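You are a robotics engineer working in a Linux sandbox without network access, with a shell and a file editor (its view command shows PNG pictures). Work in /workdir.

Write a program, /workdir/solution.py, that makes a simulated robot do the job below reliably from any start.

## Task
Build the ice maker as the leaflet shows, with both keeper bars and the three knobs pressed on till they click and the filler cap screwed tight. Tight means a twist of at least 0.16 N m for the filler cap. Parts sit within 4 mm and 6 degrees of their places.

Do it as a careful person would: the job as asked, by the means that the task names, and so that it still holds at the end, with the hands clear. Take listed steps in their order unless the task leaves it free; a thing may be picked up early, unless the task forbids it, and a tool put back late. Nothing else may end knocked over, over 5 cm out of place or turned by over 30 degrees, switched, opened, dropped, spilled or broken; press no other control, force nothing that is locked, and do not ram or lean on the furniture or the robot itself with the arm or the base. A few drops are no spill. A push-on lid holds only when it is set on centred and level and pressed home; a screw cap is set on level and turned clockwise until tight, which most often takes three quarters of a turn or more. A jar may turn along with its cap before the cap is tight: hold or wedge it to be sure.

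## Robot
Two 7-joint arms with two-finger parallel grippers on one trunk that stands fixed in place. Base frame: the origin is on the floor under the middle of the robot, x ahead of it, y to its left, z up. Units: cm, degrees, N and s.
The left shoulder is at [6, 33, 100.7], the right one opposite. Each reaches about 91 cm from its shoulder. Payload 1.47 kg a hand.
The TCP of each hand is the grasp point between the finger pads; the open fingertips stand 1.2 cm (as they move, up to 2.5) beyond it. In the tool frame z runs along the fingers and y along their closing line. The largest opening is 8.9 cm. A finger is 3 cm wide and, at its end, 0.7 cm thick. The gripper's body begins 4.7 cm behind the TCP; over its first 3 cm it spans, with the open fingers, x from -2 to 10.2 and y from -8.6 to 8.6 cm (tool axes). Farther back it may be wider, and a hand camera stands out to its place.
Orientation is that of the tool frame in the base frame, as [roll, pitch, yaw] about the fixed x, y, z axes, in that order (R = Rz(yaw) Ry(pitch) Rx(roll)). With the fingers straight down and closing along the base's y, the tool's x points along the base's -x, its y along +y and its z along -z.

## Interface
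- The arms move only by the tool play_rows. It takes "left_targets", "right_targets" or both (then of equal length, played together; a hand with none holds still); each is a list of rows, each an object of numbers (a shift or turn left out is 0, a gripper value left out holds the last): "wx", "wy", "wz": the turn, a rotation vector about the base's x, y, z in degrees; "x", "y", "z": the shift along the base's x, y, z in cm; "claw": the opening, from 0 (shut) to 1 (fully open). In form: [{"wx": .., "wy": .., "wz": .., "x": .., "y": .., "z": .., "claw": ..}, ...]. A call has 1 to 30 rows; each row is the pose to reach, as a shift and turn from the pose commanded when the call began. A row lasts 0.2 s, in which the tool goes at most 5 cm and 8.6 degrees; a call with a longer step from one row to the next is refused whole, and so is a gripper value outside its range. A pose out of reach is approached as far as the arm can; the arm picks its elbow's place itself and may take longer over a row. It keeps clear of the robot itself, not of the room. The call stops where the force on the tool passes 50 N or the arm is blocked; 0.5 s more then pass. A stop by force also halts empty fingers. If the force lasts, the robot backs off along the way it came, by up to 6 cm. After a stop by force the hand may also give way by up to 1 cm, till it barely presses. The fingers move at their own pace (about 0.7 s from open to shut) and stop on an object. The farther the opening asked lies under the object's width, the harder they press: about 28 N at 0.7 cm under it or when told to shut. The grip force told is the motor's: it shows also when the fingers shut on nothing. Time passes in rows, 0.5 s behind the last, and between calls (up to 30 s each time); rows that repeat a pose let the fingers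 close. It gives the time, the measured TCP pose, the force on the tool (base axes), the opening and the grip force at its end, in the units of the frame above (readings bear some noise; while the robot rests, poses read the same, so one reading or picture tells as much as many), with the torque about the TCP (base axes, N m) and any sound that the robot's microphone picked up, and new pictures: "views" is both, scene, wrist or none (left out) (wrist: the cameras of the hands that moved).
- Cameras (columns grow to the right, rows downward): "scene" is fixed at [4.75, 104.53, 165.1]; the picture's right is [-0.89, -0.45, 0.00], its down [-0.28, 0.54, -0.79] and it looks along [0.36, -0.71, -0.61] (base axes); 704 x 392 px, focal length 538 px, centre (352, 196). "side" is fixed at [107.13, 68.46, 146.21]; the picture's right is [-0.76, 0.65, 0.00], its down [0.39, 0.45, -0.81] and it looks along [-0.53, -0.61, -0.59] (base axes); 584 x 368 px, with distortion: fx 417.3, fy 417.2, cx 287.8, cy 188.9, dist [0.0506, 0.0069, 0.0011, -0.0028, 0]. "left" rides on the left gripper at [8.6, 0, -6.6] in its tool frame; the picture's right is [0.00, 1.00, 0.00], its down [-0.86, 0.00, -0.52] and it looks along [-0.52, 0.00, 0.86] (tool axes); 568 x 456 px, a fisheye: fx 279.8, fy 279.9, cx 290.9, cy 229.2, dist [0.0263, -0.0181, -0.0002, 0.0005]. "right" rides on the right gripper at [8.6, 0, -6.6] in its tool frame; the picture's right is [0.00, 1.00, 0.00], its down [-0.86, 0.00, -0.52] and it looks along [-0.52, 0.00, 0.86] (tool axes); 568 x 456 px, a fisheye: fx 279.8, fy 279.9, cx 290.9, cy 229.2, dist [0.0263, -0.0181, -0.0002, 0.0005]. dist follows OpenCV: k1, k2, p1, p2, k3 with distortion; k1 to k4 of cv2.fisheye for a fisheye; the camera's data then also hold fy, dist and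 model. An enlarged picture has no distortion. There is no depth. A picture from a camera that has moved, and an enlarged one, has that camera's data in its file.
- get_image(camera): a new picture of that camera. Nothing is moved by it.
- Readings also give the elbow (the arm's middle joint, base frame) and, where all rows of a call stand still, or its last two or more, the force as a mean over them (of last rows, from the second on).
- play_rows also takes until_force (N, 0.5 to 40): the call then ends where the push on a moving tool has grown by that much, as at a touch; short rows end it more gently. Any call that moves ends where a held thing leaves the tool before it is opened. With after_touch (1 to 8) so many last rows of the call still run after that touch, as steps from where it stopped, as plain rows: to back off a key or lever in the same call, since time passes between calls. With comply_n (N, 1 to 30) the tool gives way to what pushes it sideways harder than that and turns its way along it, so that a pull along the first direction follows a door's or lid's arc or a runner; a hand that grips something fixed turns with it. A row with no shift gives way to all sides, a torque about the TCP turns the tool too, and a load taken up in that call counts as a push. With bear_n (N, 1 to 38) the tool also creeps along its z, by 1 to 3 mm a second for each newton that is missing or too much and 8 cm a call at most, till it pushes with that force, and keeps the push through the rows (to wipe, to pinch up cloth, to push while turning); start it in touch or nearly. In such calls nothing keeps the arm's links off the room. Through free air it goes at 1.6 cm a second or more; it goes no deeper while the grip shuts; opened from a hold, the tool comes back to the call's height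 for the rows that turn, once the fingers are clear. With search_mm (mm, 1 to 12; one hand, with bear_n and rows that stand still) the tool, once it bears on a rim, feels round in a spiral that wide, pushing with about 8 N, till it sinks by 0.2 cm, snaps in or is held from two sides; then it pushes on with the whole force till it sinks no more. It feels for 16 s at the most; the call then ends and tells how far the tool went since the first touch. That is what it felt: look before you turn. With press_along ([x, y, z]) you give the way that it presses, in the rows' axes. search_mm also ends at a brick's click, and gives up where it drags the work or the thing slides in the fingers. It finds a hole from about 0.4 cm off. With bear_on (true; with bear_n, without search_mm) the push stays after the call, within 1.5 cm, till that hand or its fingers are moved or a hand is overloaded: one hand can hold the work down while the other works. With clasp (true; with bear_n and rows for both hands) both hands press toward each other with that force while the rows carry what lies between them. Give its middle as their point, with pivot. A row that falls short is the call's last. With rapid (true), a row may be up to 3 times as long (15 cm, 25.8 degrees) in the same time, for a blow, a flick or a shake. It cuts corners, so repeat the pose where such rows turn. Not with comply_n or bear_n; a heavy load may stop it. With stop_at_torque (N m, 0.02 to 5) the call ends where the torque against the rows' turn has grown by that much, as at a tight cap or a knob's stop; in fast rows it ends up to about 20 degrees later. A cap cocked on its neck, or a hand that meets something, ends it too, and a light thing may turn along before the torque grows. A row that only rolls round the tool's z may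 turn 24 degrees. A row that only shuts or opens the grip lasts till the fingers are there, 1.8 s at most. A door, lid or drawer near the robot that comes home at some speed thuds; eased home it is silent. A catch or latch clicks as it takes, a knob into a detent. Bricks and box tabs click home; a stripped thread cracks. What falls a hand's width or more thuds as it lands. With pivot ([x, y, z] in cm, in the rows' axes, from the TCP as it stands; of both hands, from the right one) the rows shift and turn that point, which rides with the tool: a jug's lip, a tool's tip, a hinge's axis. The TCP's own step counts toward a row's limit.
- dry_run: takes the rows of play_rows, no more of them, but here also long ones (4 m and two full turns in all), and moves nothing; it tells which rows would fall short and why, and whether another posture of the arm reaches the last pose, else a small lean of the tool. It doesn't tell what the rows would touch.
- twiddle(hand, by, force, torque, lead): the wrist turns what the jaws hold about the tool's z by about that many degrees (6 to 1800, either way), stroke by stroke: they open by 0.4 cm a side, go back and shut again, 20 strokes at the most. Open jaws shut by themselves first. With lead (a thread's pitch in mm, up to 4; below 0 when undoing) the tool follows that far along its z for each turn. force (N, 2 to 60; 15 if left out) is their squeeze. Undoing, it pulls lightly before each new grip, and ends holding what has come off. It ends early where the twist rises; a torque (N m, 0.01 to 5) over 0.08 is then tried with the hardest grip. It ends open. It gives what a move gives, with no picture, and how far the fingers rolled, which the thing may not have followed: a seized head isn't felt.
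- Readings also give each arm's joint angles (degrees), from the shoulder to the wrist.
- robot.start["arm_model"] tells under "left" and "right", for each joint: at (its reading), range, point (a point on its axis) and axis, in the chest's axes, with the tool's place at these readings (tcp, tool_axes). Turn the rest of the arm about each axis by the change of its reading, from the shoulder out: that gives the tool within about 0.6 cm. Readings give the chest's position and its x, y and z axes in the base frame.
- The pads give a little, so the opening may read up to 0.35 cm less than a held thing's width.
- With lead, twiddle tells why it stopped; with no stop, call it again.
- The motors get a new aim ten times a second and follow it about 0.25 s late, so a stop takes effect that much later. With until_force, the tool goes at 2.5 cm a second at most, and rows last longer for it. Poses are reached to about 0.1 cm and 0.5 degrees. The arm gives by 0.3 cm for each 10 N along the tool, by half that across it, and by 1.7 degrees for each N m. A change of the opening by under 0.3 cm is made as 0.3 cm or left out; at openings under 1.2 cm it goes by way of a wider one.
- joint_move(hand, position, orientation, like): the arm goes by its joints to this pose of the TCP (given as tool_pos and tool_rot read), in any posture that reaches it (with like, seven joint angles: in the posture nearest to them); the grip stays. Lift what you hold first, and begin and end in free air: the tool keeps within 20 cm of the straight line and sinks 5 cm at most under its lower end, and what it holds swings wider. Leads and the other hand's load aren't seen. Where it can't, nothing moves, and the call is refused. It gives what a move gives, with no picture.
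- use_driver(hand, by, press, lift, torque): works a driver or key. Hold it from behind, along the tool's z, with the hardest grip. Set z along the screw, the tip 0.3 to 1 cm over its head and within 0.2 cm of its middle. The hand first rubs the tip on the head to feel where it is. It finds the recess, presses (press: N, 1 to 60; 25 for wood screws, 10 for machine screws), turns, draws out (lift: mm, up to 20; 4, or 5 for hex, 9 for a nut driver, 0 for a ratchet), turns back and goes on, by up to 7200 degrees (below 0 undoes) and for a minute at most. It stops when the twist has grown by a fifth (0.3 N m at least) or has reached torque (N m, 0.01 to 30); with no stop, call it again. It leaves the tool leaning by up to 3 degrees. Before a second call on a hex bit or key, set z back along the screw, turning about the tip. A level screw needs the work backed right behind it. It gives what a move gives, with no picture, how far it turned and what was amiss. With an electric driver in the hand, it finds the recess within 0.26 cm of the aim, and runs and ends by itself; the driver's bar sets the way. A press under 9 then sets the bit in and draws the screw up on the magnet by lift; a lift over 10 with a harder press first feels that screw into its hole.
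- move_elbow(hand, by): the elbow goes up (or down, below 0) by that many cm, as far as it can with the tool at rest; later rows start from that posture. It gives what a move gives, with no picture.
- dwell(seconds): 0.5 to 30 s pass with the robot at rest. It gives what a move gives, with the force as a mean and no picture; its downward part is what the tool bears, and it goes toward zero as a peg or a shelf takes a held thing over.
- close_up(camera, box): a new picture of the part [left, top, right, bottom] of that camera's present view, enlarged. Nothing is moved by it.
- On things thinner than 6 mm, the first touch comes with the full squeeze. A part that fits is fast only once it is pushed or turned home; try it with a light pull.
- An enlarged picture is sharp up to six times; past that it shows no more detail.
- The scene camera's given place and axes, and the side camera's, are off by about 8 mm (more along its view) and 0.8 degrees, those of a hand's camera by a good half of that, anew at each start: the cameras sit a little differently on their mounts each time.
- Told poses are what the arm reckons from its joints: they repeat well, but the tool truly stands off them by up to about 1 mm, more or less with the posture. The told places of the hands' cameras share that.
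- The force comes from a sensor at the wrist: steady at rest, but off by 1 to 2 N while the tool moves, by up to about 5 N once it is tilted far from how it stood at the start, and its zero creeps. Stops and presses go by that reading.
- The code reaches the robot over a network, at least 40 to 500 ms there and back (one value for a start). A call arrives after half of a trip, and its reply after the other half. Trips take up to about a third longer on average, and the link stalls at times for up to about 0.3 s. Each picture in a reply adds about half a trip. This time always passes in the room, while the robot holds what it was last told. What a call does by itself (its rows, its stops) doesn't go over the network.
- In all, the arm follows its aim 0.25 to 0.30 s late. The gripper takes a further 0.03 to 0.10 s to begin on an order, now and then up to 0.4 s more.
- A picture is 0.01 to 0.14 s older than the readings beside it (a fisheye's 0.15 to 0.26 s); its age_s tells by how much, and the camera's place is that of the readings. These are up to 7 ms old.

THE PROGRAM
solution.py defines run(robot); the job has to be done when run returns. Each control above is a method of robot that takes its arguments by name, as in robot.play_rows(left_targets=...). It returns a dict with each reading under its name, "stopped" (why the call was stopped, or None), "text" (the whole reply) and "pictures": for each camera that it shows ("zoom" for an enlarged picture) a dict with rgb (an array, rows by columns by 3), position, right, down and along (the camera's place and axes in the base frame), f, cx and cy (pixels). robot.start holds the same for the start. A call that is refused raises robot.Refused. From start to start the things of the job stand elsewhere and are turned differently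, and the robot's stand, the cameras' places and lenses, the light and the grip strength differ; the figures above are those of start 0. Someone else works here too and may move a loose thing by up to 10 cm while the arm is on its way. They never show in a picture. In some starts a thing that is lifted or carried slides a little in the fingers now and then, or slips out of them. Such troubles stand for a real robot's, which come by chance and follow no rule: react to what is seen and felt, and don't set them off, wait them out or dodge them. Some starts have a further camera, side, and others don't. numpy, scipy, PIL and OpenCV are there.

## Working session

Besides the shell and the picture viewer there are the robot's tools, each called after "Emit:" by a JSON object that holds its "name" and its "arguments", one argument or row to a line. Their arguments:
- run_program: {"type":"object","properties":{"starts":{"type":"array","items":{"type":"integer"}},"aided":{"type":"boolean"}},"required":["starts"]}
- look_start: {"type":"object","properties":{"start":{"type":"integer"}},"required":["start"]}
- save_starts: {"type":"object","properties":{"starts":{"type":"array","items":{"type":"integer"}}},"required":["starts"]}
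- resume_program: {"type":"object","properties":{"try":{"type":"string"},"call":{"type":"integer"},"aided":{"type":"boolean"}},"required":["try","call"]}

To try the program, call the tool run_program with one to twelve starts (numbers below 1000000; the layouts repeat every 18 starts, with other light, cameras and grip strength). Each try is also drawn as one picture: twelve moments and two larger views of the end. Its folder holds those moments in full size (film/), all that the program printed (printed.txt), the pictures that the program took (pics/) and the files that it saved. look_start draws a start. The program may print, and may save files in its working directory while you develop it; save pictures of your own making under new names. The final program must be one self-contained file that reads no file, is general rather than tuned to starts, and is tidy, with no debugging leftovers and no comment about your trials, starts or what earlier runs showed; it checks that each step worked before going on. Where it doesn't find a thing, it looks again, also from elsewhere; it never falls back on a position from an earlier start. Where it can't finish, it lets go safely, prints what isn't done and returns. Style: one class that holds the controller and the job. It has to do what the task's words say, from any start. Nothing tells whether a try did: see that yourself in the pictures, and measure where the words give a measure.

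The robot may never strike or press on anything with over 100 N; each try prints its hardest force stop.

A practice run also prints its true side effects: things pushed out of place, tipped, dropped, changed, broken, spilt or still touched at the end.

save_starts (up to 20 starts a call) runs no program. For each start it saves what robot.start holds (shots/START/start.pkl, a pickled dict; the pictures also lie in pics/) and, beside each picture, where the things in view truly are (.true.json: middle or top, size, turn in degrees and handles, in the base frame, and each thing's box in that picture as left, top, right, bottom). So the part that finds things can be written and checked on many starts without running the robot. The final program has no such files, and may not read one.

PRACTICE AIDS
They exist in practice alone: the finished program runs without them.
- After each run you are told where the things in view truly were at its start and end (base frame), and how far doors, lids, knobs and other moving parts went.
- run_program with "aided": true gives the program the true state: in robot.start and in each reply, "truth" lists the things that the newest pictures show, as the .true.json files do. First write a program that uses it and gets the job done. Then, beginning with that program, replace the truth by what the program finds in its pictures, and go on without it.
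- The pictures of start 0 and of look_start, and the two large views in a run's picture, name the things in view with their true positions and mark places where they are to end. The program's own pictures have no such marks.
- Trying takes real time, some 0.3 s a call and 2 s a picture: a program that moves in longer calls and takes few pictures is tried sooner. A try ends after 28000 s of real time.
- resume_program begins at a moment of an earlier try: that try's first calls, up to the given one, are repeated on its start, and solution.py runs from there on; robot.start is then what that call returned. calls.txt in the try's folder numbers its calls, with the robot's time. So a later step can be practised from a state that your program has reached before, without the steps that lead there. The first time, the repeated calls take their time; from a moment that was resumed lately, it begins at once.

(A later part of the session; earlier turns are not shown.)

```bash
cd /workdir && sed -n 1,480p p3_job.py
```

```text
# ---------------------------------------------------------------------------- the parts

def grips(place, headings, width, leans=(0, 12, 24)):
    """Tool poses in a part's axes. A lean adds reach and leaves the fingertips where they are."""
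    tip = fingertip(width)
    return [downward(vec(*place) + Z * (1.5 * np.sin(np.radians(lean)) - tip), heading, lean)
            @ pose(-tip * Z) for lean in leans for heading in headings]


def part(name, shape, hand, grips, opening, width, twins=(0,), base=0, aim=(0, 0, 7), back=0):
    """`opening` and `width` are the jaws' before and in the grip, `twins` the yaws at which the
    part is the same, `base` its origin's height over what it lies on. It is aimed from `aim` off
    its seat, and `back` farther from the camera, so that both show."""
    places = shape.edges[:, :3]
    size = np.ptp(places, axis=0)
    is_round, is_long = len(twins) > 2, size.max() > 10
    step = 360 if is_round else 3 if is_long else 15
    return Record(name=name, shape=shape, hand=hand, grips=grips, opening=opening, width=width,
                  twins=twins, base=base, aim=vec(*aim), back=back, is_round=is_round,
                  is_long=is_long, apart=max(2.5, 0.8 * size[:2].min()),
                  yaws=range(0, 360 // len(twins), step))


ANY_YAW = range(0, 360, 30)
FRAME = part("frame", frame_model(), "left",
             grips((0, 6.3, 8.7), (0, 180), 1.4) + grips((0, -6.3, 8.7), (0, 180), 1.4),
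             4.5, 1.4)
DRAWER = part("drawer", drawer_model(), "left", grips((0, -7.15, 3.6), (0, 180), 1.7, (0, 12)),
              4.0, 1.68, aim=(0, -15.4, 0.9))
TRAY = part("tray", tray_model(), "right", grips((0, 0, 4.8), (270, 90), 0.4),
            2.5, 0.4, aim=(0, 0, 6), back=2)
BAR = part("keeper bar", bar_model(), "right", grips((0, 0, 2.75), (180,), 1.4),
           2.8, 1.4, (0, 180), aim=(0, 0, 3.6))
KNOB = part("knob", knob_model(), "right", grips((0, -0.4, 1.55), (270,), 2.7, (0,)),
            4.2, 2.68, base=1.39, aim=(0, -3.6, 0))
COVER = part("cover", cover_model(), "left", grips((0, 0, 4.5), (270, 90), 4.2),
             6.5, 4.2, (0, 180), back=6)
STRAINER = part("strainer", strainer_model(), "right", grips((0, 0, 4.3), (210,), 1.0, (0,)),
                3.0, 1.0, ANY_YAW, back=4)
CAP = part("filler cap", cap_model(), "right", grips((0, 0, 2.9), (280,), 4.9, (0,)),
           7.5, 4.92, ANY_YAW, back=4)

COLUMNS = (6.6, 0, -6.6)
SEATS = {  # in the frame's axes
    DRAWER.name: [pose((0, 0, 0.5))],
    TRAY.name: [pose((x, 0, 6.55)) for x in COLUMNS],
    BAR.name: [pose((0, y, 9.2)) for y in (6.3, -6.3)],
    KNOB.name: [pose((x, -8.7, 8.33)) for x in COLUMNS],
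    COVER.name: [pose((0, 0, 10.2))],
    STRAINER.name: [pose((0, 0, 12.68))],
    CAP.name: [pose((0, 0, 13.15))],
}
FRAME_BULK = [box(-10.6, 10.6, -9.8, 7, 0, 12)]
TABLE_HEIGHT = 74.0
BOARD = 0.8  # thickness of the boards that the parts come on
PRESS_FORCES = (32, 40)
CAP_TORQUE = 0.25  # N m, with a margin over what counts as tight
POSE_SCATTER = (0.04, 0.1)  # cm and degrees, of the hand's told pose
CARRY_HEIGHT = 14  # clears the frame's walls
CELL = 0.5  # of the map of the table

ARMS = {  # `swivel` keeps the elbow up and off the wall; `posture` starts the search for joints
    "left": Record(shoulder=vec(6, 33, 0), swivel=15, posture=(-50, 15, 50, 110, -10, 70, 0),
                   park=downward((42, 42, 104), 180)),
    "right": Record(shoulder=vec(6, -33, 0), swivel=28, posture=(-100, -28, 110, 110, 28, 65, 0),
                    park=downward((42, -30, 104), 180)),
}


def rectangle(x0, x1, y0, y1):
    """Points about a centimetre apart that fill a rectangle on the table."""
    xs, ys = (np.linspace(a, b, round(b - a) + 1) for a, b in ((x0, x1), (y0, y1)))
    return vec(*[(x, y, 0) for x in xs for y in ys])


def extent(part, m):
    return carried(m, part.shape.edges[:, :3])


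def away_from_camera(tool):
    return -unit(tool[:3, 0] * (1, 1, 0))


# ---------------------------------------------------------------------------- the job

class IceMakerJob:
    """Drives the two arms through the steps of the leaflet."""

    def __init__(self, robot):
        self.robot = robot
        self.state = robot.start
        self.mounts = dict.fromkeys(ARMS, CAMERA_MOUNT)
        self.table = TABLE_HEIGHT
        self.wood = None  # the blueness below which a pixel shows the table
        self.grid = table_grid((55, 5), 50, self.table, CELL)
        self.seen = self.bare = None  # maps of the table
        self.edge = None  # x of the table's near edge
        self.frame = None
        self.stand = None  # where the frame was set down
        self.built = []  # (part, seat)
        self.loose = []  # records of part, pose and score
        self.held = None  # record of part, pose in the tool, and where it was taken
        self.left_at = None  # where the part in work left the hand
        self.way_out = None  # (hand, tool pose) to go back to after a setback
        self.clicks = 0

    # ------------------------------------------------------------------------ kinematics

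    def tool(self, hand):
        m = pose(self.state[f"{hand}_tool_pos"])
        m[:3, :3] = Rotation.from_euler("xyz", self.state[f"{hand}_tool_rot"], True).as_matrix()
        return m

    def opening(self, hand):
        return self.state[f"{hand}_gripper_width"]

    def chain(self, hand, angles):
        """The joints' places and axes, and the tool's pose, at these joint angles."""
        arm = self.robot.start["arm_model"][hand]
        m, places, axes = pose(self.state["chest position"]), [], []
        for at, point, axis, angle in zip(arm["at"], arm["point"], arm["axis"], angles):
            places.append(carried(m, point))
            axes.append(m[:3, :3] @ axis)
            m = m @ pose(point, unit(vec(*axis)) * (angle - at)) @ pose(-vec(*point))
        tool = pose(arm["tcp"])
        tool[:3, :3] = np.transpose(arm["tool_axes"])
        return np.array(places), np.array(axes), m @ tool

    def joints_for(self, hand, goal):
        """Joint angles that reach a tool pose with some room to spare, or None."""
        angles = vec(*ARMS[hand].posture)
        for _ in range(60):
            places, axes, tool = self.chain(hand, angles)
            turn = turn_of(goal @ inv(tool))
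            if abs(turn @ axes[6]) > 20:
                angles[6] += turn @ axes[6]
                continue
            miss = np.r_[goal[:3, 3] - tool[:3, 3], 30 * np.radians(turn),
                         10 * (np.radians(ARMS[hand].swivel) - swivel(places))]
            if abs(miss).max() < 0.05:
                return self.best_branch(hand, angles)
            nudged = [places + 1e-4 * np.cross(axis, places - place) * (np.arange(7) > j)[:, None]
                      for j, (place, axis) in enumerate(zip(places, axes))]
            jacobian = np.r_[np.cross(axes, tool[:3, 3] - places).T, 30 * axes.T,
                             [[1e5 * (swivel(p) - swivel(places)) for p in nudged]]]
            step = np.degrees(np.linalg.solve(jacobian.T @ jacobian + 0.5 * np.eye(7),
                                              jacobian.T @ miss))
            angles += step * min(1, 15 / abs(step).max())
        return None

    def best_branch(self, hand, angles):
        """Of the two ways that the shoulder gives one posture, the one farther from its stops."""
        low, high = np.transpose(self.robot.start["arm_model"][hand]["range"])
        twin = angles * (1, -1, 1, 1, 1, 1, 1) + (180, 0, 180, 0, 0, 0, 0)
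        angles = min(((a + 180) % 360 - 180 for a in (angles, twin)), key=lambda a: norm(a[:3]))
        usable = (angles > low + 6).all() and (angles < high - 6).all() and angles[3] > 22
        return angles if usable else None

    def reaches(self, hand, *goals):
        return all(self.joints_for(hand, goal) is not None for goal in goals)

    def within_reach(self, hand, goal):
        """The pose, drawn toward the shoulder as far as needed, and the joint angles for it."""
        inward = unit((ARMS[hand].shoulder - goal[:3, 3]) * (1, 1, 0))
        for distance in range(0, 20, 2):
            angles = self.joints_for(hand, shifted(goal, inward * distance))
            if angles is not None:
                return shifted(goal, inward * distance), angles
        raise RuntimeError("out of reach")

    # ------------------------------------------------------------------------ motion

    def command(self, control, **arguments):
        """Has the robot act, keeps its readings and counts the clicks that it hears."""
        self.state = getattr(self.robot, control)(**arguments)
        self.clicks += any(line.startswith("heard") and ("snap" in line or "click" in line)
                           for line in self.state["text"].splitlines())

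    def move(self, hand, *goals, pace=3.0, spin=6.5, rest=1, opening=None, **options):
        """Goes straight through these tool poses; tells whether something stopped it.

        `pace` and `spin` are the longest shift and turn of a row; `rest` rows stand at the end.
        """
        path, last = [], self.tool(hand)
        for goal in goals:
            distance, angle = gap(last, goal)
            n = int(max(distance / pace, angle / spin)) + 1
            path += [between(last, goal, k / n) for k in range(1, n + 1)]
            last = goal
        path += [last] * rest
        while path:
            start, rows = self.tool(hand), []
            while path and len(rows) < 30 and gap(start, path[0])[1] < 170:
                m = path.pop(0)
                step = np.r_[m[:3, 3] - start[:3, 3], turn_of(m @ inv(start))]
                rows.append(dict(zip(("x", "y", "z", "wx", "wy", "wz"), step.tolist())))
            if opening is not None:
                rows[0]["claw"] = opening / FULL_OPENING
            self.command("play_rows", **{f"{hand}_targets": rows}, **options)
            if self.state["stopped"]:
                return True
        return False

    def go(self, hand, *goals, **options):
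        """A move that must arrive."""
        if self.move(hand, *goals, **options):
            raise RuntimeError(self.state["stopped"])
        if not is_near(self.tool(hand), goals[-1], 2, 5):
            raise RuntimeError("the arm fell short")

    def settle(self, hand, goal):
        for _ in range(3):
            if not is_near(self.tool(hand), goal, 0.04, 0.25):
                self.go(hand, goal)

    def set_opening(self, hand, opening):
        self.command("play_rows", **{f"{hand}_targets": [{"claw": opening / FULL_OPENING}]})

    def fly(self, hand, goal, opening=None):
        """Takes the empty hand to a pose: straight if near, else through the free air above."""
        if not is_near(self.tool(hand), goal, 8, 30):
            ceiling = self.table + 24
            if self.tool(hand)[2, 3] < ceiling - 1:
                start = self.tool(hand)
                self.move(hand, shifted(start, Z * min(6, ceiling - start[2, 3])),
                          self.within_reach(hand, raised_to(start, ceiling))[0], pace=4, rest=0)
            above, angles = self.within_reach(hand, raised_to(goal, ceiling))
            orientation = Rotation.from_matrix(above[:3, :3]).as_euler("xyz", True)
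            self.command("joint_move", hand=hand, position=above[:3, 3].tolist(),
                         orientation=orientation.tolist(), like=angles.tolist())
        self.go(hand, goal, pace=4, opening=opening)

    def park(self, hand):
        if gap(self.tool(hand), ARMS[hand].park)[0] > 2:
            self.fly(hand, ARMS[hand].park)

    # ------------------------------------------------------------------------ looking

    def look(self, hand, points, margin):
        """An enlarged picture from the hand's camera that takes in these points and a margin."""
        lens = self.robot.start["pictures"][hand]
        tool = self.tool(hand)
        rays = carried(inv(tool @ self.mounts[hand]), points)
        depths = np.maximum(rays[:, 2:], 3)
        low = np.maximum(((rays[:, :2] - margin) / depths).min(0), (-1.3, -1.3))
        high = np.minimum(((rays[:, :2] + margin) / depths).max(0), (1.3, 0.7))
        low, high = np.minimum(low, high - 0.35), np.maximum(high, low + 0.35)
        flat = np.dstack(np.meshgrid(*np.linspace(low, high, 5).T))
        off_axis = norm(flat, axis=2, keepdims=True) + 1e-9
        pixels = (lens["cx"], lens["cy"]) + lens["f"] * flat * np.arctan(off_axis) / off_axis
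        corners = vec(pixels[:, 0, 0].max(), pixels[0, :, 1].max(),
                      pixels[:, -1, 0].min(), pixels[-1, :, 1].min())
        corners = corners.clip(0, lens["rgb"].shape[1::-1] * 2)
        reply = self.robot.close_up(camera=hand, box=corners.astype(int).tolist())
        return make_view(reply["pictures"]["zoom"], tool, self.mounts[hand], self.opening(hand))

    def overview(self, hand, x, y, height=44):
        """A wide picture from above a place on the table."""
        self.park("left" if hand == "right" else "right")
        tool = downward((x, y, self.table + height), 180, 20) @ pose(-CAMERA_MOUNT[:3, 3])
        self.fly(hand, self.within_reach(hand, tool)[0], FULL_OPENING)
        return self.look(hand, [(x, y, self.table)], 0.62 * height)

    def hover(self, part, at, grasp):
        """A close picture of a part, from above the pose in which it is gripped."""
        self.fly(part.hand, shifted(grasp, 7 * Z + 3 * away_from_camera(grasp)), part.opening)
        return self.look(part.hand, extent(part, at), 2)

    def view_frame(self, hand, heading, lean):
        """A picture of the whole frame, with the hand at this heading and lean."""
        tool = downward(carried(self.frame, 6 * Z), heading, lean) @ pose(-CAMERA_MOUNT[:3, 3])
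        tool = shifted(tool, -26 * (tool @ CAMERA_MOUNT)[:3, 2])
        self.fly(hand, self.within_reach(hand, tool)[0], FULL_OPENING)
        return self.look(hand, extent(FRAME, self.frame), 1.5)

    def assembly(self):
        """A model of what is built. Parts with play in their seats only hide the others."""
        firm = [(p.shape, seat) for p, seat in self.built if p is BAR or p is COVER]
        slack = [(p.shape, seat) for p, seat in self.built if p in (TRAY, KNOB, STRAINER, CAP)]
        return joined([(FRAME.shape, np.eye(4)), *firm], slack)

    def in_the_way(self):
        return [] if self.frame is None else [(self.assembly(), self.frame)]

    def measure(self, view, part, guess, others=()):
        """The best fit of a part that lies about at the guess, if it is a plausible one.

        It is taken to lie level, on the table or a board, unless another pose fits clearly better.
        """
        yaws = {KNOB.name: range(0, 360, 45), TRAY.name: (0, 180)}.get(part.name, (0,))
        turn, tilt = 15 if part is KNOB else 3, 3 if part.is_long else 10
        level = best_of(fit(view, part.shape, spun(levelled(guess), yaw),
                            (0.5, 0.5, 0.4, 0.2, 0.2, turn), others) for yaw in yaws)
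        if level is None or part is FRAME:
            best = level
        else:
            height = self.table + part.base + BOARD * (level.pose[2, 3] - part.base
                                                       > self.table + BOARD / 2)
            flat = fit(view, part.shape, levelled(level.pose, height),
                       (0.3, 0.3, 0.02, 0.1, 0.1, turn / 3), others)
            guess = spun(guess, yaw_of(level.pose) - yaw_of(guess))
            tilted = fit(view, part.shape, guess,
                         (0.5, 0.5, 0.4, 0.1 if part is BAR else tilt, tilt, turn), others, guess)
            best = favoured(flat, level, tilted)
        if best and best.agreement > 0.5 and (best.tint > 0.55 or part is DRAWER):
            return best
        return None

    def spot(self, view, part, count):
        """Records of the likeliest parts of a kind that lie anywhere in a picture."""
        height, width = view.image.shape[:2]
        ray = view.camera[:3, :3] @ np.r_[(vec(width, height) / 2 - view.centre) / view.f, 1]
        depth = (self.table - view.camera[2, 3]) / ray[2]
        centre, radius = view.camera[:3, 3] + ray * depth, min(36, 0.6 * depth * width / view.f)
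        others = [] if part is FRAME else self.in_the_way()
        rest = pose(Z * (self.table + part.base + 0.6 * (part is not FRAME)))
        guesses = scan(view, part.shape, rest, centre, radius, part.yaws, count + 3)
        fits = filter(None, (self.measure(view, part, guess, others) for guess in guesses))
        return distinct([Record(part=part, pose=found.pose, score=found.score) for found in fits],
                        part.apart)[:count]

    def missing(self, part):
        return len(SEATS[part.name]) - sum(p is part for p, _ in self.built)

    def take_note(self, view, part):
        """Adds what a picture shows of a kind of part to the list of loose things."""
        count = self.missing(part)
        known = [thing for thing in self.loose if thing.part is part]
        self.loose = [thing for thing in self.loose if thing.part is not part] \
            + distinct(known + self.spot(view, part, count), part.apart)[:count]

    def sweep(self, hand, near):
        """Wide pictures of the whole bench, beginning near a place."""
        yield self.overview(hand, *near[:2], height=32)
        ys = (-28, -12, 4) if hand == "right" else (6, 24, 42)
        places = [vec(self.edge + x, y) for x in (10, 26) for y in ys]
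        for place in sorted(places, key=lambda place: norm(place - near[:2])):
            yield self.overview(hand, *place, height=36)

    def track(self, view, others=(), spread=0.5):
        """Updates the frame's pose from a picture; tells whether it showed where expected."""
        found = fit(view, self.assembly(), self.frame, (spread, spread, 0.04, 0.1, 0.1, 4 * spread),
                    others)
        if not found or found.agreement < 0.55 or found.count < 60:
            return False
        self.frame = levelled(found.pose, self.table)
        return True

    def find_frame(self, hand):
        """Looks for the frame, with all that is in it, round its last place."""
        last = self.frame
        for view in self.sweep(hand, last[:3, 3]):
            yaws = yaw_of(last) + np.arange(-87, 90, 3)
            for self.frame in [last, *scan(view, self.assembly(), pose(Z * self.table),
                                           last[:2, 3], 25, yaws, 3)]:
                if self.track(view) and self.track(view):
                    return
        self.frame = last
        raise RuntimeError("the frame is not to be seen")

    def calibrate(self, hand, angles):
        """Finds how the camera sits on the hand, from views of the frame at these (heading, lean).

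        This also gives the frame's pose and the table's height. Returns the views.
        """
        views = [self.view_frame(hand, heading, lean) for heading, lean in angles]
        mount, frame = self.mounts[hand], self.frame
        table_doubt = 0.15 if self.table == TABLE_HEIGHT else 0.03

        def misses(values, shots):
            error, standing = pose(values[:3], values[3:6]), pose(values[6:9], Z * values[9])
            rows = [values[:6] / 0.5, [(values[8] - self.table) / table_doubt]]
            for view, found in shots:
                m = view.camera @ inv(error) @ inv(view.camera) @ standing
                miss = np.r_[m[:3, 3] - found.pose[:3, 3], turn_of(m @ inv(found.pose))]
                scatter = inv(found.certainty) + np.diag(np.repeat(POSE_SCATTER, 3) ** 2)
                rows.append(np.linalg.solve(np.linalg.cholesky(scatter), miss))
            return np.concatenate(rows)

        for spread in ((0.7, 0.7, 0.6, 1, 1, 2), (0.15, 0.15, 0.15, 0.4, 0.4, 0.4)):
            shots = [(view, fit(view, FRAME.shape, frame, spread)) for view in views]
            shots = [(view, found) for view, found in shots if found and found.agreement > 0.6]
            best = least_squares(misses, np.r_[np.zeros(6), frame[:3, 3], yaw_of(frame)],
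                                 args=(shots,))
            mount, frame = mount @ pose(best.x[:3], best.x[3:6]), pose(best.x[6:9], Z * best.x[9])
            for view in views:
                view.camera = view.tool @ mount
        if len(shots) < 3 or best.cost > 20:
            raise RuntimeError("the views of the frame disagree")
        self.mounts[hand], self.frame, self.table = mount, frame, frame[2, 3]
        return views

    # ------------------------------------------------------------------------ the table

    def shows_table(self, view, points):
        return blueness(sample(view.image, project(view, points)[None])[0]) < self.wood

    def chart(self, view):
        """Enters in the map where a picture shows bare table."""
        points = self.grid.reshape(-1, 3)
        seen = in_sight(view, points, [(FRAME.shape.solids, self.frame, 0.8)])
        bare = blueness(sample(view.image, project(view, self.grid))) < self.wood
        self.seen |= seen.reshape(bare.shape)
        self.bare |= seen.reshape(bare.shape) & bare

    def covered(self, m, hx, hy):
        """The cells of the map under a rectangle of these half sizes."""
        return (abs(carried(inv(m), self.grid)[..., :2]) < (hx, hy)).all(2)

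    def room_map(self, bare):
        """For each cell the distance to the nearest obstacle; below zero within one."""
        free = cv2.medianBlur((bare | (self.grid[..., 0] < self.edge + 1.5)).astype(np.uint8), 3)
        outside, inside = (cv2.distanceTransform(cells, cv2.DIST_L2, 3) for cells in (free, 1 - free))
        return CELL * (outside - inside)

    def room_at(self, room, points):
        cells = np.round((points[..., :2] - self.grid[0, 0, :2]) / CELL).astype(int)
        cells = cells.clip(0, len(room) - 1)
        return room[cells[..., 1], cells[..., 0]].min(-1)

    def free_place(self, yaw, wish, front):
        """A pose for the frame on bare table near a wished place, with room `front` cm ahead."""
        drawers = [self.covered(thing.pose, 11, 9) for thing in self.loose if thing.part is DRAWER]
        taken = np.any([np.zeros_like(self.bare), *drawers], axis=0)
        now, later = self.room_map(self.bare & ~taken), self.room_map(self.bare | taken)
        best, places = None, vec(*wish, self.table) + rectangle(-2, 14, -16, 16)
        for turn in (0, -8, 8, -16, 16):
            spin = pose(turn=Z * (yaw + turn))
            under = self.room_at(now, places[:, None] + carried(spin, rectangle(-10.6, 10.6, -7, 7)))
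            ahead = self.room_at(later, places[:, None]
                                 + carried(spin, rectangle(-10.2, 10.2, -7 - front, -7)))
            cost = 20 * np.maximum(0, 1.5 - under) + 3 * np.maximum(0, 1.5 - ahead) \
                + abs(places[:, :2] - wish) @ (0.5, 0.1) + abs(turn) / 8
            if best is None or cost.min() < best[0]:
                best = cost.min(), under[cost.argmin()], shifted(spin, places[cost.argmin()])
        if best[1] < 0.4:
            raise RuntimeError("no room for the frame")
        return best[2]

    def faces_right(self, views):
        """Whether the drawer opening is on the side it is taken to be: the table shows through."""
        flipped, votes = self.frame @ pose(turn=Z * 180), 0
        for view in views:
            for sign, m, other in ((1, self.frame, flipped), (-1, flipped, self.frame)):
                points = carried(m, rectangle(-8, 8, -11, -8))
                through = in_sight(view, points, [(FRAME.shape.solids, m, 0.4)]) \
                    & hidden(carried(inv(other), points), carried(inv(other), view.camera[:3, 3]),
                             FRAME.shape.solids[1:2], 0)
                votes += sign * (self.shows_table(view, points) - 0.3)[through].sum()
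        return votes >= 0

    def survey(self):
        """Finds the frame, the free table round it and the loose parts."""
        views = []
        for x, y in ((52, 8), (62, 0), (44, 16), (56, 28), (48, -10)):
            views.append(self.overview("left", x, y))
            frames = self.spot(views[-1], FRAME, 1)
            if frames and frames[0].score > 1:
                break
        else:
            raise RuntimeError("the frame is not to be seen")
        self.frame = levelled(frames[0].pose, self.table)
        self.wood = 0.62 * np.percentile(blueness(views[0].image), 15)
        self.seen, self.bare = np.zeros((2, *self.grid.shape[:2]), bool)
        self.chart(views[0])
        self.edge = self.grid[0, np.argmax(self.bare.sum(0) > 16), 0]
        views.append(self.overview("left", self.edge + 16, self.frame[1, 3] - 14))
        views.append(self.overview("left", self.edge + 22, 34))
        for view in views:
            self.chart(view)
        self.bare |= ~self.seen & self.covered(self.frame, 18, 14) | self.covered(self.frame, 11.6, 8)
        if not self.faces_right(views):
            self.frame = self.frame @ pose(turn=Z * 180)
        self.loose = []
        for view in views:
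            self.take_note(view, DRAWER)
        self.take_note(views[-1], COVER)

    # ------------------------------------------------------------------------ handling
```

```bash
cd /workdir && sed -n 480,905p p3_job.py
```

```text
    def plan_grip(self, part, lying, goal):
        """The part's pose (of those that are alike) and a grip that reaches both it and the goal."""
        obstacles = [(thing.part.shape.solids, thing.pose) for thing in self.loose]
        if part is not FRAME and norm((lying - self.frame)[:2, 3]) > 11:
            obstacles.append((FRAME_BULK, self.frame))
        outline = hand_outline(part.opening, part.width)
        shoulder = ARMS[part.hand].shoulder
        options = []
        for start in (lying @ pose(turn=Z * yaw) for yaw in part.twins):
            for grip in part.grips:
                room = min([clearance(carried(inv(m) @ start @ grip, outline), solids)
                            for solids, m in obstacles] + [0.8])
                twist = sum(angle_between(m[:2, 0], (m[:3, 3] - shoulder)[:2])
                            for m in (start @ grip, goal @ grip))
                options.append((twist / 100 + angle_between(grip[:3, 2], -Z) / 8 - 6 * room,
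                                start, grip))
        for _, start, grip in sorted(options, key=lambda option: option[0]):
            if self.reaches(part.hand, *(shifted(m @ grip, Z * 7) for m in (start, goal))):
                return start, grip
        return None

    def examine(self, part, guess, goal):
        """Measures a loose part from close by. Returns its pose and the grip, or None."""
        plan = self.plan_grip(part, guess, goal)
        for _ in range(3):
            if not plan:
                break
            lying, grip = plan
            view = self.hover(part, lying, lying @ grip)
            found = self.measure(view, part, lying, [] if part is FRAME else self.in_the_way())
            if not found or found.agreement < 0.6 or (found.key is not None and found.key < 0.4):
                return None
            plan = self.plan_grip(part, found.pose, goal)
            if plan and is_near(lying @ grip, plan[0] @ plan[1], 2.5, 35):
                break
        return plan

    def locate(self, part, goal):
        """Finds a loose part: where it was noted, or else by looking round."""
        views, near = None, vec(self.edge + 20, -20 if part.hand == "right" else 35)
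        if self.left_at is not None:
            near = self.left_at[:3, 3]
        while True:
            known = [thing for thing in self.loose if thing.part is part]
            if known:
                thing = min(known, key=lambda t: norm((t.pose - self.frame)[:2, 3]) - 30 * t.score)
                self.loose = [other for other in self.loose if other is not thing]
                found = self.examine(part, thing.pose, goal)
                if found:
                    return found
                near = thing.pose[:3, 3]
                if views is not None:
                    continue
            views = views or self.sweep(part.hand, near)
            view = next(views, None)
            if view is None:
                raise RuntimeError("it is not to be seen")
            self.take_note(view, part)

    def grasp(self, part, lying, grip):
        hand, goal = part.hand, lying @ grip
        above = goal @ pose(-5 * Z)
        self.fly(hand, above, part.opening)
        self.way_out = hand, above
        self.go(hand, goal, until_force=5)
        self.set_opening(hand, 0)
        if abs(self.opening(hand) - part.width) > 0.3:
            raise RuntimeError("the grip missed")
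        self.held = Record(part=part, pose=inv(self.tool(hand)) @ lying, source=lying)
        self.way_out = None

    def holds(self):
        return self.held and self.opening(self.held.part.hand) > self.held.part.width - 0.3

    def held_pose(self):
        return self.tool(self.held.part.hand) @ self.held.pose

    def move_held(self, goal, **options):
        """Moves the held part straight to a pose; tells whether something stopped it."""
        stopped = self.move(self.held.part.hand, goal @ inv(self.held.pose), **options)
        if not self.holds():
            raise RuntimeError("it slipped out")
        return stopped

    def carry(self, goal, lift=CARRY_HEIGHT):
        """Lifts the held part and takes it over the goal, turning the way that the wrist allows."""
        hand, to_tool = self.held.part.hand, inv(self.held.pose)
        goal = raised_to(goal, self.table + lift)
        start = raised_to(self.held_pose(), goal[2, 3])
        end, angles = self.within_reach(hand, goal @ to_tool)
        end = end @ self.held.pose
        spin = yaw_of(end @ inv(start))
        wrist_axis = self.chain(hand, angles)[1][6]
        roll = (angles[6] - self.state[f"{hand}_joint angles"][6]) * np.sign(wrist_axis[2])
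        spin += 360 * round((roll - spin) / 360)
        shares = np.linspace(0, 1, 5 + int(abs(spin) / 20))
        path = [spun(between(start, spun(end, -spin), share), spin * share) @ to_tool
                for share in shares]
        path[0] = self.within_reach(hand, path[0])[0]
        for m in path[1:-1]:
            outward = (m[:3, 3] - ARMS[hand].shoulder) * (1, 1, 0)
            m[:3, 3] += unit(outward) * max(0, 32 - norm(outward))
        self.go(hand, *path, pace=2.5)

    def aim(self, seat):
        """Holds the part just off its seat, with both measured in one picture."""
        part = self.held.part
        for _ in range(4):
            if self.move_held(self.aim_pose(seat), until_force=6):
                raise RuntimeError("something is in the way")
            self.way_out = part.hand, self.tool(part.hand)
            both = np.r_[extent(part, self.held_pose()), extent(part, self.frame @ seat)]
            view = self.look(part.hand, both, 2 if part.is_long else 4.5)
            self.measure_held(view)
            hides_frame = part is DRAWER
            if not hides_frame and not self.track(view, [(part.shape, self.held_pose())]):
                raise RuntimeError("the frame is not where it was")
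            if is_near(self.held_pose(), self.aim_pose(seat), 0.7, 3):
                return
        raise RuntimeError("the aim does not settle")

    def aim_pose(self, seat):
        part, m = self.held.part, self.frame @ seat
        shift = part.back * away_from_camera(m @ inv(self.held.pose))
        if part is BAR:
            shift = (self.frame - m)[:3, 3] * (0.4, 0.4, 0)
        return shifted(m @ pose(part.aim), shift)

    def measure_held(self, view):
        """Updates how the held part sits between the pads, along which it can slide and turn."""
        best = favoured(*(fit(view, self.held.part.shape, self.held_pose(),
                              (slide, 0.04, slide, 0.5, turn, 0.4), axes=view.tool @ pose(2 * Z))
                          for slide, turn in ((0.05, 1), (0.25, 3), (0.7, 10))))
        if best is None or best.agreement < 0.5:
            raise RuntimeError("it does not sit in the fingers as it should")
        self.held.pose = inv(view.tool) @ best.pose

    def lower(self, goal, force=4):
        """Lets the held part down on a pose; returns how far above it the part came to rest."""
        self.settle(self.held.part.hand, shifted(goal, Z * 2.2) @ inv(self.held.pose))
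        self.move_held(shifted(goal, -0.4 * Z), pace=0.25, until_force=force)
        return (self.held_pose() - goal)[2, 3]

    def let_go(self, retreat=5 * Z):
        part, self.left_at = self.held.part, self.held_pose()
        self.held = self.way_out = None
        self.set_opening(part.hand, part.opening)
        self.move(part.hand, shifted(self.tool(part.hand), retreat))

    def press_home(self, hand, direction, way):
        """Presses with the shut fingers on a part that is `way` ahead; tells whether it clicked."""
        start, before = self.tool(hand), self.clicks
        self.way_out = hand, start
        self.set_opening(hand, 0)
        for force in PRESS_FORCES:
            self.move(hand, shifted(start, (way + 0.15 * force) * direction), pace=0.25,
                      until_force=force)
            self.move(hand, start, pace=0.7)
            self.settle(hand, start)
            if self.clicks > before:
                break
        self.way_out = None
        return self.clicks > before

    def put_back(self):
        held = self.held
        self.carry(held.source)
        self.move_held(shifted(held.source, 5 * Z))
        self.move_held(shifted(held.source, -1.0 * Z), pace=0.5, until_force=4)
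        self.let_go()
        self.loose.append(Record(part=held.part, pose=held.source, score=1))

    def recover(self, hand, keep):
        """Backs off after a setback. A part still held is put back unless it is to be kept."""
        if not self.holds():
            if self.held:
                self.left_at, self.held = self.held_pose(), None
            self.set_opening(hand, min(FULL_OPENING, self.opening(hand) + 1.5))
        way_out, self.way_out = self.way_out, None
        if way_out:
            self.move(*way_out, pace=1)
        if self.held and not keep:
            self.put_back()

    def attempts(self, hand, what, step, count=6):
        """Tries a step until it goes through."""
        for attempt in range(count + 1):
            try:
                if attempt:
                    self.recover(hand, keep=attempt % 2)
                if attempt == count:
                    break
                if attempt and not self.held:
                    self.find_frame(hand)
                return step()
            except (RuntimeError, self.robot.Refused) as trouble:
                print(f"{what}: {trouble}")
        raise RuntimeError(f"{what} failed {count} times")

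    def check_seat(self, view, part, seat):
        """Judges whether a part that was let go sits in its place; if not, notes it as loose."""
        self.track(view, [(part.shape, self.frame @ seat)])
        found = favoured(*(fit(view, part.shape, self.frame @ seat, (shift,) * 3 + (turn,) * 3,
                               self.in_the_way()) for shift, turn in ((0.12, 1), (0.5, 4))))
        if found and found.agreement > 0.5:
            if is_near(found.pose, self.frame @ seat, 0.33, 3 if part.is_long else 5):
                return
            self.loose.append(Record(part=part, pose=found.pose, score=2))
        raise RuntimeError("it does not sit in its place")

    def bring(self, part, seat):
        """Fetches a part, unless it is held, and aims it at its seat. Returns the grip."""
        if not self.held:
            self.grasp(part, *self.locate(part, self.frame @ seat @ pose(part.aim)))
        if gap(self.held_pose(), self.aim_pose(seat))[0] > 6:
            self.carry(self.aim_pose(seat))
        self.aim(seat)
        return inv(self.held.pose)

    # ------------------------------------------------------------------------ the steps

    def move_frame(self, yaw, wish, front):
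        """Stands the frame on a free place, in two lifts if no one grip reaches both places."""
        goal = self.free_place(yaw, wish, front)
        if not self.plan_grip(FRAME, self.frame, goal):
            halfway = yaw_of(between(self.frame, goal, 0.5))
            self.lift_frame_to(self.free_place(halfway, (self.edge + 14, wish[1]), 0))
        self.lift_frame_to(goal)

    def lift_frame_to(self, goal):
        def step():
            if not self.held:
                found = self.examine(FRAME, self.frame, goal)
                if not found:
                    raise RuntimeError("it is not where it was")
                self.frame = found[0]
                self.grasp(FRAME, *found)
            room = self.room_map(self.bare)
            swept = [carried(between(self.frame, goal, share), rectangle(-10.6, 10.6, -8, 7))
                     for share in np.linspace(0, 1, 12)]
            turns_far = gap(self.frame, goal)[1] > 120
            self.carry(goal, 1.5 if self.room_at(room, np.concatenate(swept)) > 0.5
                       and not turns_far else 6)
            self.frame = levelled(self.held_pose(), self.table)
            self.lower(goal, 5)
            self.frame = self.stand = goal
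            self.let_go()

        self.attempts("left", "moving the frame", step)
        self.left_at = None

    def stand_frame_for_drawer(self):
        """Turns the frame's opening toward the robot, with room for the drawer in front of it."""
        self.survey()
        for _ in range(3):
            self.move_frame(-90, (max(55, self.edge + 20), 8), 14)
            views = self.attempts("left", "calibrating", lambda: self.calibrate(
                "left", ((180, 31), (270, 5), (90, 45), (20, 0))))
            if self.faces_right(views):
                return
            self.frame = self.frame @ pose(turn=Z * 180)
        raise RuntimeError("the frame's opening is not to be seen")

    def insert_drawer(self, part, seat):
        """Leads the drawer in as far as the hand can follow it, then pushes it home."""
        if not self.held and not is_near(self.frame, self.stand, 3, 12):
            self.stand_frame_for_drawer()
        elif not self.held and self.left_at is not None and self.push_drawer_home("left"):
            return
        self.bring(part, seat)
        self.settle("left", self.frame @ seat @ pose((0, -14.4, 0.25)) @ inv(self.held.pose))
        self.move_held(self.frame @ seat @ pose((0, -9.5, 0.25)), pace=0.5, until_force=5)
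        self.move_held(self.frame @ seat @ pose((0, -9.5, -0.3)), pace=0.2, until_force=3)
        self.let_go()
        if not self.push_drawer_home("left"):
            raise RuntimeError("it is not in the frame")

    def push_drawer_home(self, hand):
        """Pushes with the open fingers beside the handle; tells whether it is seen to be home."""
        def pusher(depth):
            return self.frame @ downward((0, -8.7 - depth, 3.3), 270, 35)

        for _ in range(5):
            self.fly(hand, shifted(pusher(9), 13 * Z), FULL_OPENING)
            view = self.look(hand, np.r_[extent(FRAME, self.frame),
                                         extent(DRAWER, self.frame @ pose(-10 * Y))], 1)
            if not self.track(view, spread=1.2):
                self.find_frame(hand)
                continue
            guesses = [self.frame @ pose((0, -depth, 0.5 - depth / 30), X * depth / 5)
                       for depth in range(0, 15, 2)]
            found = best_of(fit(view, DRAWER.shape, m, (0.15, 0.7, 0.1, 1, 0.3, 1.5),
                                self.in_the_way(), m) for m in guesses)
            if not found or found.agreement < 0.5:
                break
            depth = -(inv(self.frame) @ found.pose)[1, 3]
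            if depth < 0.25:
                return True
            if depth > 12.6:
                self.loose.append(Record(part=DRAWER, pose=found.pose, score=2))
                break
            self.go(hand, shifted(pusher(depth + 2), 5 * Z))
            self.way_out = hand, self.tool(hand)
            self.go(hand, pusher(depth + 2), until_force=5)
            self.move(hand, pusher(-0.6), pace=0.4, rest=3, until_force=6)
            self.way_out = None
            self.go(hand, pusher(2.5), shifted(pusher(3), 6 * Z))
        return False

    def stand_frame_for_parts(self):
        """Turns the frame's front to the right, so that one hand can back what the other presses."""
        self.move_frame(0, (self.edge + 13, -4), 5)
        self.park("left")
        self.attempts("right", "calibrating", lambda: self.calibrate(
            "right", ((180, 31), (90, 5), (270, 45), (270, 0))))
        if not self.attempts("right", DRAWER.name, lambda: self.push_drawer_home("right")):
            print("The drawer is not seen to be home.")
        view = self.overview("right", self.edge + 22, -22)
        for kind in (TRAY, BAR, KNOB, STRAINER, CAP):
            self.take_note(view, kind)

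    def insert_resting(self, part, seat):
        """Sets down a part that only lies in its seat, feeling for the seat if it rests high."""
        grip = self.bring(part, seat)
        if self.lower(self.frame @ seat) > 0.3:
            self.move(part.hand, rest=6, bear_n=8, search_mm=3, press_along=[0, 0, -1])
            if (self.held_pose() - self.frame @ seat)[2, 3] > 0.4:
                raise RuntimeError("it rests too high")
        self.let_go()
        self.check_seat(self.hover(part, self.frame @ seat, self.frame @ seat @ grip), part, seat)

    def insert_bar(self, part, seat):
        self.bring(part, seat)
        before = self.clicks
        if self.lower(self.frame @ seat) > 0.45:
            raise RuntimeError("the holes missed the pegs")
        self.let_go(1.8 * Z)
        if not self.press_home("right", -Z, 1) and self.clicks == before:
            self.loose.append(Record(part=part, pose=self.frame @ seat, score=2))
            raise RuntimeError("no click")

    def insert_knob(self, part, seat):
        """Sets a knob on its shaft and presses it home while the left hand backs the frame."""
        grip = self.bring(part, seat)
        inward = self.frame[:3, 1]
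        brace = self.frame @ downward((0.9 * seat[0, 3], 9.3, 9.2), 270, -20)
        self.fly("left", shifted(brace, 2.5 * inward), 4)
        self.move("left", brace, pace=0.5, until_force=3)
        try:
            self.settle("right", self.frame @ seat @ pose(-2.2 * Y) @ grip)
            self.move_held(self.frame @ seat @ pose(0.5 * Y), pace=0.25, until_force=7)
            if (inv(self.frame @ seat) @ self.held_pose())[1, 3] < -1.1:
                raise RuntimeError("the bore missed the shaft")
            self.let_go((grip[1, 3] + 3.1) * -inward)
            clicked = self.press_home("right", inward, 0.8)
        finally:
            self.move("left", shifted(brace, 4 * inward))
        view = self.view_frame("right", yaw_of(self.frame) + 270, 20)
        if not self.track(view, spread=1.2):
            self.find_frame("right")
        if not clicked:
            self.check_seat(view, part, seat)

    def insert_cap(self, part, seat):
        """Sets the cap on and turns it down in strokes, pressing so that the frame stays."""
        grip = self.bring(part, seat)
        if self.lower(self.frame @ seat) > 1.1:
            raise RuntimeError("it rests too high")
        start = self.tool("right")
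        for _ in range(8):
            tool = self.tool("right")
            stopped = self.move("right", spun(tool, -116), spin=4, rest=0, bear_n=10,
                                stop_at_torque=CAP_TORQUE)
            if stopped:
                break
            self.set_opening("right", 6.5)
            back = pose(self.tool("right")[:3, 3] - start[:3, 3]) @ start
            self.go("right", back, spin=20)
            self.settle("right", back)
            self.set_opening("right", 0)
        else:
            raise RuntimeError("it does not get tight")
        self.let_go()
        self.check_seat(self.hover(part, self.frame @ seat, self.frame @ seat @ grip), part, seat)

    def install(self, part, insert):
        """Has `insert` put all parts of a kind in their seats."""
        self.park("left" if part.hand == "right" else "right")
        for seat in SEATS[part.name]:
            self.attempts(part.hand, part.name, lambda: insert(part, seat))
            self.built.append((part, seat))
            self.left_at = None

    def build(self):
        self.stand_frame_for_drawer()
        self.install(DRAWER, self.insert_drawer)
        self.stand_frame_for_parts()
        self.install(TRAY, self.insert_resting)
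        self.install(BAR, self.insert_bar)
        self.install(KNOB, self.insert_knob)
        self.install(COVER, self.insert_resting)
        self.install(STRAINER, self.insert_resting)
        self.install(CAP, self.insert_cap)

    def run(self):
        def lay_down():
            if self.held:
                self.recover(self.held.part.hand, keep=False)

        for stage in (self.build, lay_down, lambda: self.park("right"), lambda: self.park("left")):
            try:
                stage()
            except (RuntimeError, self.robot.Refused) as trouble:
                print(f"Stopped: {trouble}")
        undone = [kind.name for kind in (DRAWER, TRAY, BAR, KNOB, COVER, STRAINER, CAP)
                  if self.missing(kind)]
        print("Not done: " + ", ".join(undone) if undone else "The ice maker is built.")


def run(robot):
    IceMakerJob(robot).run()
```

```bash
cd /workdir && cat dbg.py mk.sh lg.sh lc.sh elb.py ed.py dev.py; ls; ls runs | tail -20
```

```text
# ======================= DEV ONLY =======================
import pickle, time, functools
LOG=[];PICS=[];CNT=[0]
import builtins
_LF=[]
def print(*a,**k):
    if not _LF: _LF.append(open('log.txt','w'))
    builtins.print(*a,**k,file=_LF[0]);_LF[0].flush()
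    if a and isinstance(a[0],str) and a[0][:1] not in (' ','>') or a and str(a[0]).startswith('real'): builtins.print(*[str(x)[:160] for x in a],**k)
NAMES={id(p.shape):p.name for p in (FRAME,DRAWER,TRAY,BAR,KNOB,COVER,STRAINER,CAP)}
def _r(a,n=2): return np.round(np.array(a,float),n).tolist()
def _overlay(view,items):
    im=view.image.clip(0,255).astype(np.uint8).copy()
    for sh,m,others in items:
        i=visible_edges(view,sh,m,others)
        if not len(i): continue
        P,T=outline(sh.edges[i],m,view.camera[:3,3]);sl=max(1.1,.04/pixel_size(view,m));n,d,w=nearest_edges(view,P,T,round(2*sl))
        for p,dd,ww in zip(project(view,P),d,w): cv2.circle(im,(int(p[0]*16),int(p[1]*16)),10,(0,255,0) if abs(dd)<sl and ww>.08 else (255,0,0),-1,cv2.LINE_8,4)
    return im[...,::-1]
_fit=fit
def fit(view,shape,guess,spread,others=(),axes=None):
    f=_fit(view,shape,guess,spread,others,axes);name=NAMES.get(id(shape),'asm')
    if f:
        if not hasattr(view,'best'): view.best={}
        k=(name,tuple((f.pose[:2,3]//4).tolist())) if view.wide else name
        if k not in view.best or f.score>view.best[k][0].score: view.best[k]=(f,shape,others)
        if not view.wide and not QUIET[0]: _pf(name,f,guess,view)
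    elif not view.wide and not QUIET[0]: print('    fit',name,'None')
    return f
QUIET=[0]
def _pf(name,f,guess,view):
    print('    fit#%d %s at %s %s moved %s %s a%.2f n%d t%.2f k%s s%.2f'%(view.n,name,_r(f.pose[:3,3]),_r(turn_of(f.pose),1),_r(f.pose[:3,3]-guess[:3,3]),_r(turn_of(f.pose@inv(guess)),1),f.agreement,f.count,f.tint,None if f.key is None else round(f.key,2),f.score))
_mv=make_view
def make_view(picture,tool,mount,opening):
    v=_mv(picture,tool,mount,opening);CNT[0]+=1;v.n=CNT[0];v.wide=False;v.pic=picture;v.mount=mount;PICS.append(v);return v
class Proxy:
    def __init__(s,robot): s.r=robot;s.start=robot.start;s.Refused=robot.Refused;s.truth=None;s.n=0
    def __getattr__(s,name):
        def call(**kw):
            s.n+=1
            try: r=getattr(s.r,name)(**kw)
            except s.Refused as e:
                print('  REFUSED',name,str(e)[:300]);raise
            if name=='close_up': s.truth=r.get('truth');return r
            h=kw.get('hand') or ('left' if 'left_targets' in kw else 'right')
            extra=[l[:150] for l in r['text'].split('\n') if not l.startswith(('left_','right_','chest','t:')) and 'joints allow' not in l and 'stops so far' not in l]
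            opt={k:v for k,v in kw.items() if k in('until_force','bear_n','search_mm','stop_at_torque')}
            print('   c%d %s %s %s %s F%s T%s w%.2f q%s e%s t%.0f %s %s'%(s.n,name[:5],h[0],_r(r[h+'_tool_pos']),_r(r[h+'_tool_rot'],1),_r(r[h+'_contact_force'],1),r[h+'_torque'],r[h+'_gripper_width'],[int(a) for a in r[h+'_joint angles']],[int(a) for a in r[h+'_elbow'][1:]],r['t'],opt or '',extra or '') if True else '')
            return r
        return call
J=IceMakerJob
def wrap(name,after=None,quiet=False):
    f=getattr(J,name)
    @functools.wraps(f)
    def g(self,*a,**k):
        if not quiet: print('>',name,*[x.name if hasattr(x,'name') else _r(x[:3,3],1)+[round(yaw_of(x))] if isinstance(x,np.ndarray) and x.shape==(4,4) else '' for x in a])
        r=f(self,*a,**k)
        if after: after(self,r,*a)
        return r
    setattr(J,name,g)
for n in 'lift_frame_to bring aim examine find_frame put_back check_seat push_drawer_home recover'.split(): wrap(n)
def _ov(self,v,*a): v.wide=True
wrap('overview',_ov,True)
def _lk(self,v,*a):
    v.truth=self.robot.truth;v.hand=a[0];v.frame=self.frame;v.held=self.held and (self.held.part.name,self.held.pose.copy());v.built=[(p.name,s) for p,s in self.built]
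    if v.truth and TRUTH: print('    truth#%d'%v.n,[(t['name'].split()[-1],t['centre'],t['yaw'],t['tilt']) for t in v.truth if 'centre' in t and norm(vec(*t['centre'])-np.mean(a[1],axis=0))<7 and 'board' not in t['name']])
wrap('look',_lk,True)
wrap('spot',lambda s,r,v,p,c: print('  spot#%d'%v.n,p.name,[(_r(t.pose[:3,3],1),round(yaw_of(t.pose)),round(float(t.score),2)) for t in r]),True)
wrap('calibrate',lambda s,r,h,a: print('  CAL',h,_r((inv(CAMERA_MOUNT)@s.mounts[h])[:3,3],3),_r(turn_of(inv(CAMERA_MOUNT)@s.mounts[h]),3),'frame',_r(s.frame[:3,3],3),round(yaw_of(s.frame),2)))
def _sv(s,r): print('  edge',s.edge,'wood',s.wood,'frame',_r(s.frame[:3,3]),yaw_of(s.frame));cv2.imwrite('map.png',(s.bare*160+s.seen*80).astype(np.uint8).T[::-1,::-1])
wrap('survey',_sv)
wrap('faces_right',lambda s,r,v: print('  faces_right',r),True)
wrap('lower',lambda s,r,*a: print('  LOWER rest %.2f'%r,'rel',_r((inv(s.frame)@s.held_pose())[:3,3])),True)
wrap('press_home',lambda s,r,*a: print('  PRESS',r),True)
wrap('measure_held',lambda s,r,v: print('  HELD',_r(s.held.pose[:3,3]),_r(turn_of(s.held.pose),1)),True)
_me=J.measure
def _measure(self,view,part,guess,others=()):
    QUIET[0]=1;r=_me(self,view,part,guess,others);QUIET[0]=0
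    if not view.wide:
        if r: _pf(part.name,r,guess,view)
        elif part.name in getattr(view,'best',{}): print('    REJECTED',end='');_pf(part.name,view.best[part.name][0],guess,view)
    return r
J.measure=_measure
_ls=least_squares
def least_squares(*a,**k):
    r=_ls(*a,**k);print('  cal cost %.1f'%r.cost);return r
TRUTH=True
def run(robot):
    t=time.time();job=J(Proxy(robot))
    try: job.run()
    finally:
        for v in PICS:
            cv2.imwrite('f%03d.jpg'%v.n,_overlay(v,[(sh,f.pose,o) for f,sh,o in getattr(v,'best',{}).values() if not v.wide or f.agreement>.5]),[1,92])
        pickle.dump([dict(n=v.n,pic=dict(v.pic,rgb=cv2.imencode('.png',v.pic['rgb'])[1]),tool=v.tool,mount=v.mount,opening=v.opening,truth=v.truth,hand=v.hand,frame=v.frame,held=v.held,built=v.built,best={k:f.pose for k,(f,_,_) in getattr(v,'best',{}).items()}) for v in PICS],open('views.pkl','wb'))
        print('real %.0f s, cpu %.0f s, pictures %d, calls %d'%(time.time()-t,time.process_time(),CNT[0],job.robot.n))
#!/bin/bash
cd /workdir
cat p1_geometry.py p2_vision.py p3_job.py > clean.py
if [ "$1" = final ]; then cp clean.py solution.py; else cat clean.py dbg.py > solution.py; fi
python -c "import solution" && wc -l clean.py
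#!/bin/bash
# lg.sh run [from-pattern] [n]  brief log
grep -v "^   c[0-9]" runs/$1*/log.txt | grep -v -E "truth#|cal cost" | awk -v p="${2:-.}" '$0~p{f=1} f' | cut -c1-${W:-165} | head -${3:-80}
#!/bin/bash
# lc.sh run from-pattern n  full log w/o joints
awk -v p="$2" '$0~p{f=1} f' runs/$1*/log.txt | sed 's/q\[[^]]*\] e\[[^]]*\]//; s/play_ //; s/, /,/g' | cut -c1-${W:-170} | head -${3:-50}
import re,sys
for run in sys.argv[1:]:
    L=[l for l in open(f'runs/{run}/log.txt') if re.match(r'   c\d+ \S+ r ',l)]
    E=[int(re.search(r' e\[(-?\d+)',l).group(1)) for l in L]
    print(run,'min elbow y',min(E),'n<-30:',sum(e<-30 for e in E),'of',len(E))
class Ed:
    def __init__(s,p): s.p=p; s.s=open(p).read()
    def rep(s,a,b,n=1):
        assert s.s.count(a)==n,(s.s.count(a),a)
        s.s=s.s.replace(a,b)
    def span(s,a,b,new):
        i=s.s.index(a); j=s.s.index(b,i); s.s=s.s[:i]+new+s.s[j:]
    def save(s): open(s.p,'w').write(s.s)
import pickle,time,sys
exec(open('/workdir/p1_geometry.py').read()+open('/workdir/p2_vision.py').read()+open('/workdir/p3_job.py').read())
np.set_printoptions(suppress=True,precision=3,linewidth=170)
P={p.name.split()[-1]:p for p in (FRAME,DRAWER,TRAY,BAR,KNOB,COVER,STRAINER,CAP)}
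def overlay(view,items,others=(),k=1,r=.7):
    im=view.image.clip(0,255).astype(np.uint8).copy()
    if k!=1: im=cv2.resize(view.rgb,None,fx=k,fy=k,interpolation=cv2.INTER_CUBIC)
    for sh,m in items:
        i=visible_edges(view,sh,m,others)
        if not len(i): continue
        Q,T=outline(sh.edges[i],m,view.camera[:3,3]);sl=max(1.1,.04/pixel_size(view,m));n,d,w=nearest_edges(view,Q,T,round(2*sl))
        for p,dd,ww in zip((project(view,Q)+.5)*k-.5,d,w): cv2.circle(im,(int(p[0]*16),int(p[1]*16)),int(16*r),(0,255,0) if abs(dd)<sl and ww>.08 else (255,0,0),-1,cv2.LINE_8,4)
    return im[...,::-1]
import glob
def views(run):
    V={}
    for l in pickle.load(open(glob.glob(f'/workdir/runs/{run}*')[0]+'/views.pkl','rb')):
        pic=dict(l['pic'],rgb=cv2.imdecode(l['pic']['rgb'],1));v=make_view(pic,l['tool'],l['mount'],l['opening']);v.rgb=pic['rgb']
        for k in 'n truth hand frame held built best mount'.split(): setattr(v,k,l[k])
        V[l['n']]=v
    return V
def oldviews(path,mounts=None):
    V=[]
    for l in pickle.load(open(path,'rb')):
        T=pose(l['pose'][0]);T[:3,:3]=l['pose'][1];m=CAMERA_MOUNT
        if mounts: m=m@pose(mounts[l['hand']][:3],mounts[l['hand']][3:])
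        v=make_view(l['pic'],T,m,l['width']);v.truth=l['truth'];v.tag=l['tag'];v.hand=l['hand'];v.rgb=l['pic']['rgb'];V.append(v)
    return V
M1={'left':vec(0.022,0.148,-0.414,0.045,0.345,-0.224),'right':vec(0.17,0.118,0.067,0.345,0.073,-0.244)}
def show(f): return '%s %s a%.2f n%d t%.2f k%s s%.2f'%(f.pose[:3,3].round(2),turn_of(f.pose).round(1),f.agreement,f.count,f.tint,None if f.key is None else round(f.key,2),f.score) if f else 'None'
def boost(im):
    lo,hi=np.percentile(im,(1,99));return (np.clip((im-lo)/(hi-lo),0,1)**.7*255).astype(np.uint8)
clean.py
dbg.py
dev.py
ed.py
elb.py
fit1.pkl
geo.py
kin.py
lc.sh
lg.sh
mk.sh
old
p1_geometry.py
p2_vision.py
p3_job.py
pics
ref.py
runs
sheet.py
shots
show_truth.py
solution.py
start0
t1.py
t2.py
tl.py
v
013_start4
013_start5
013_start6
013_start7
013_start8
013_start9
014_start1
015_start1
016_start0
016_start11
016_start12
016_start7
017_start0
017_start11
017_start12
017_start7
018_start11
018_start15
018_start4
018_start9
```

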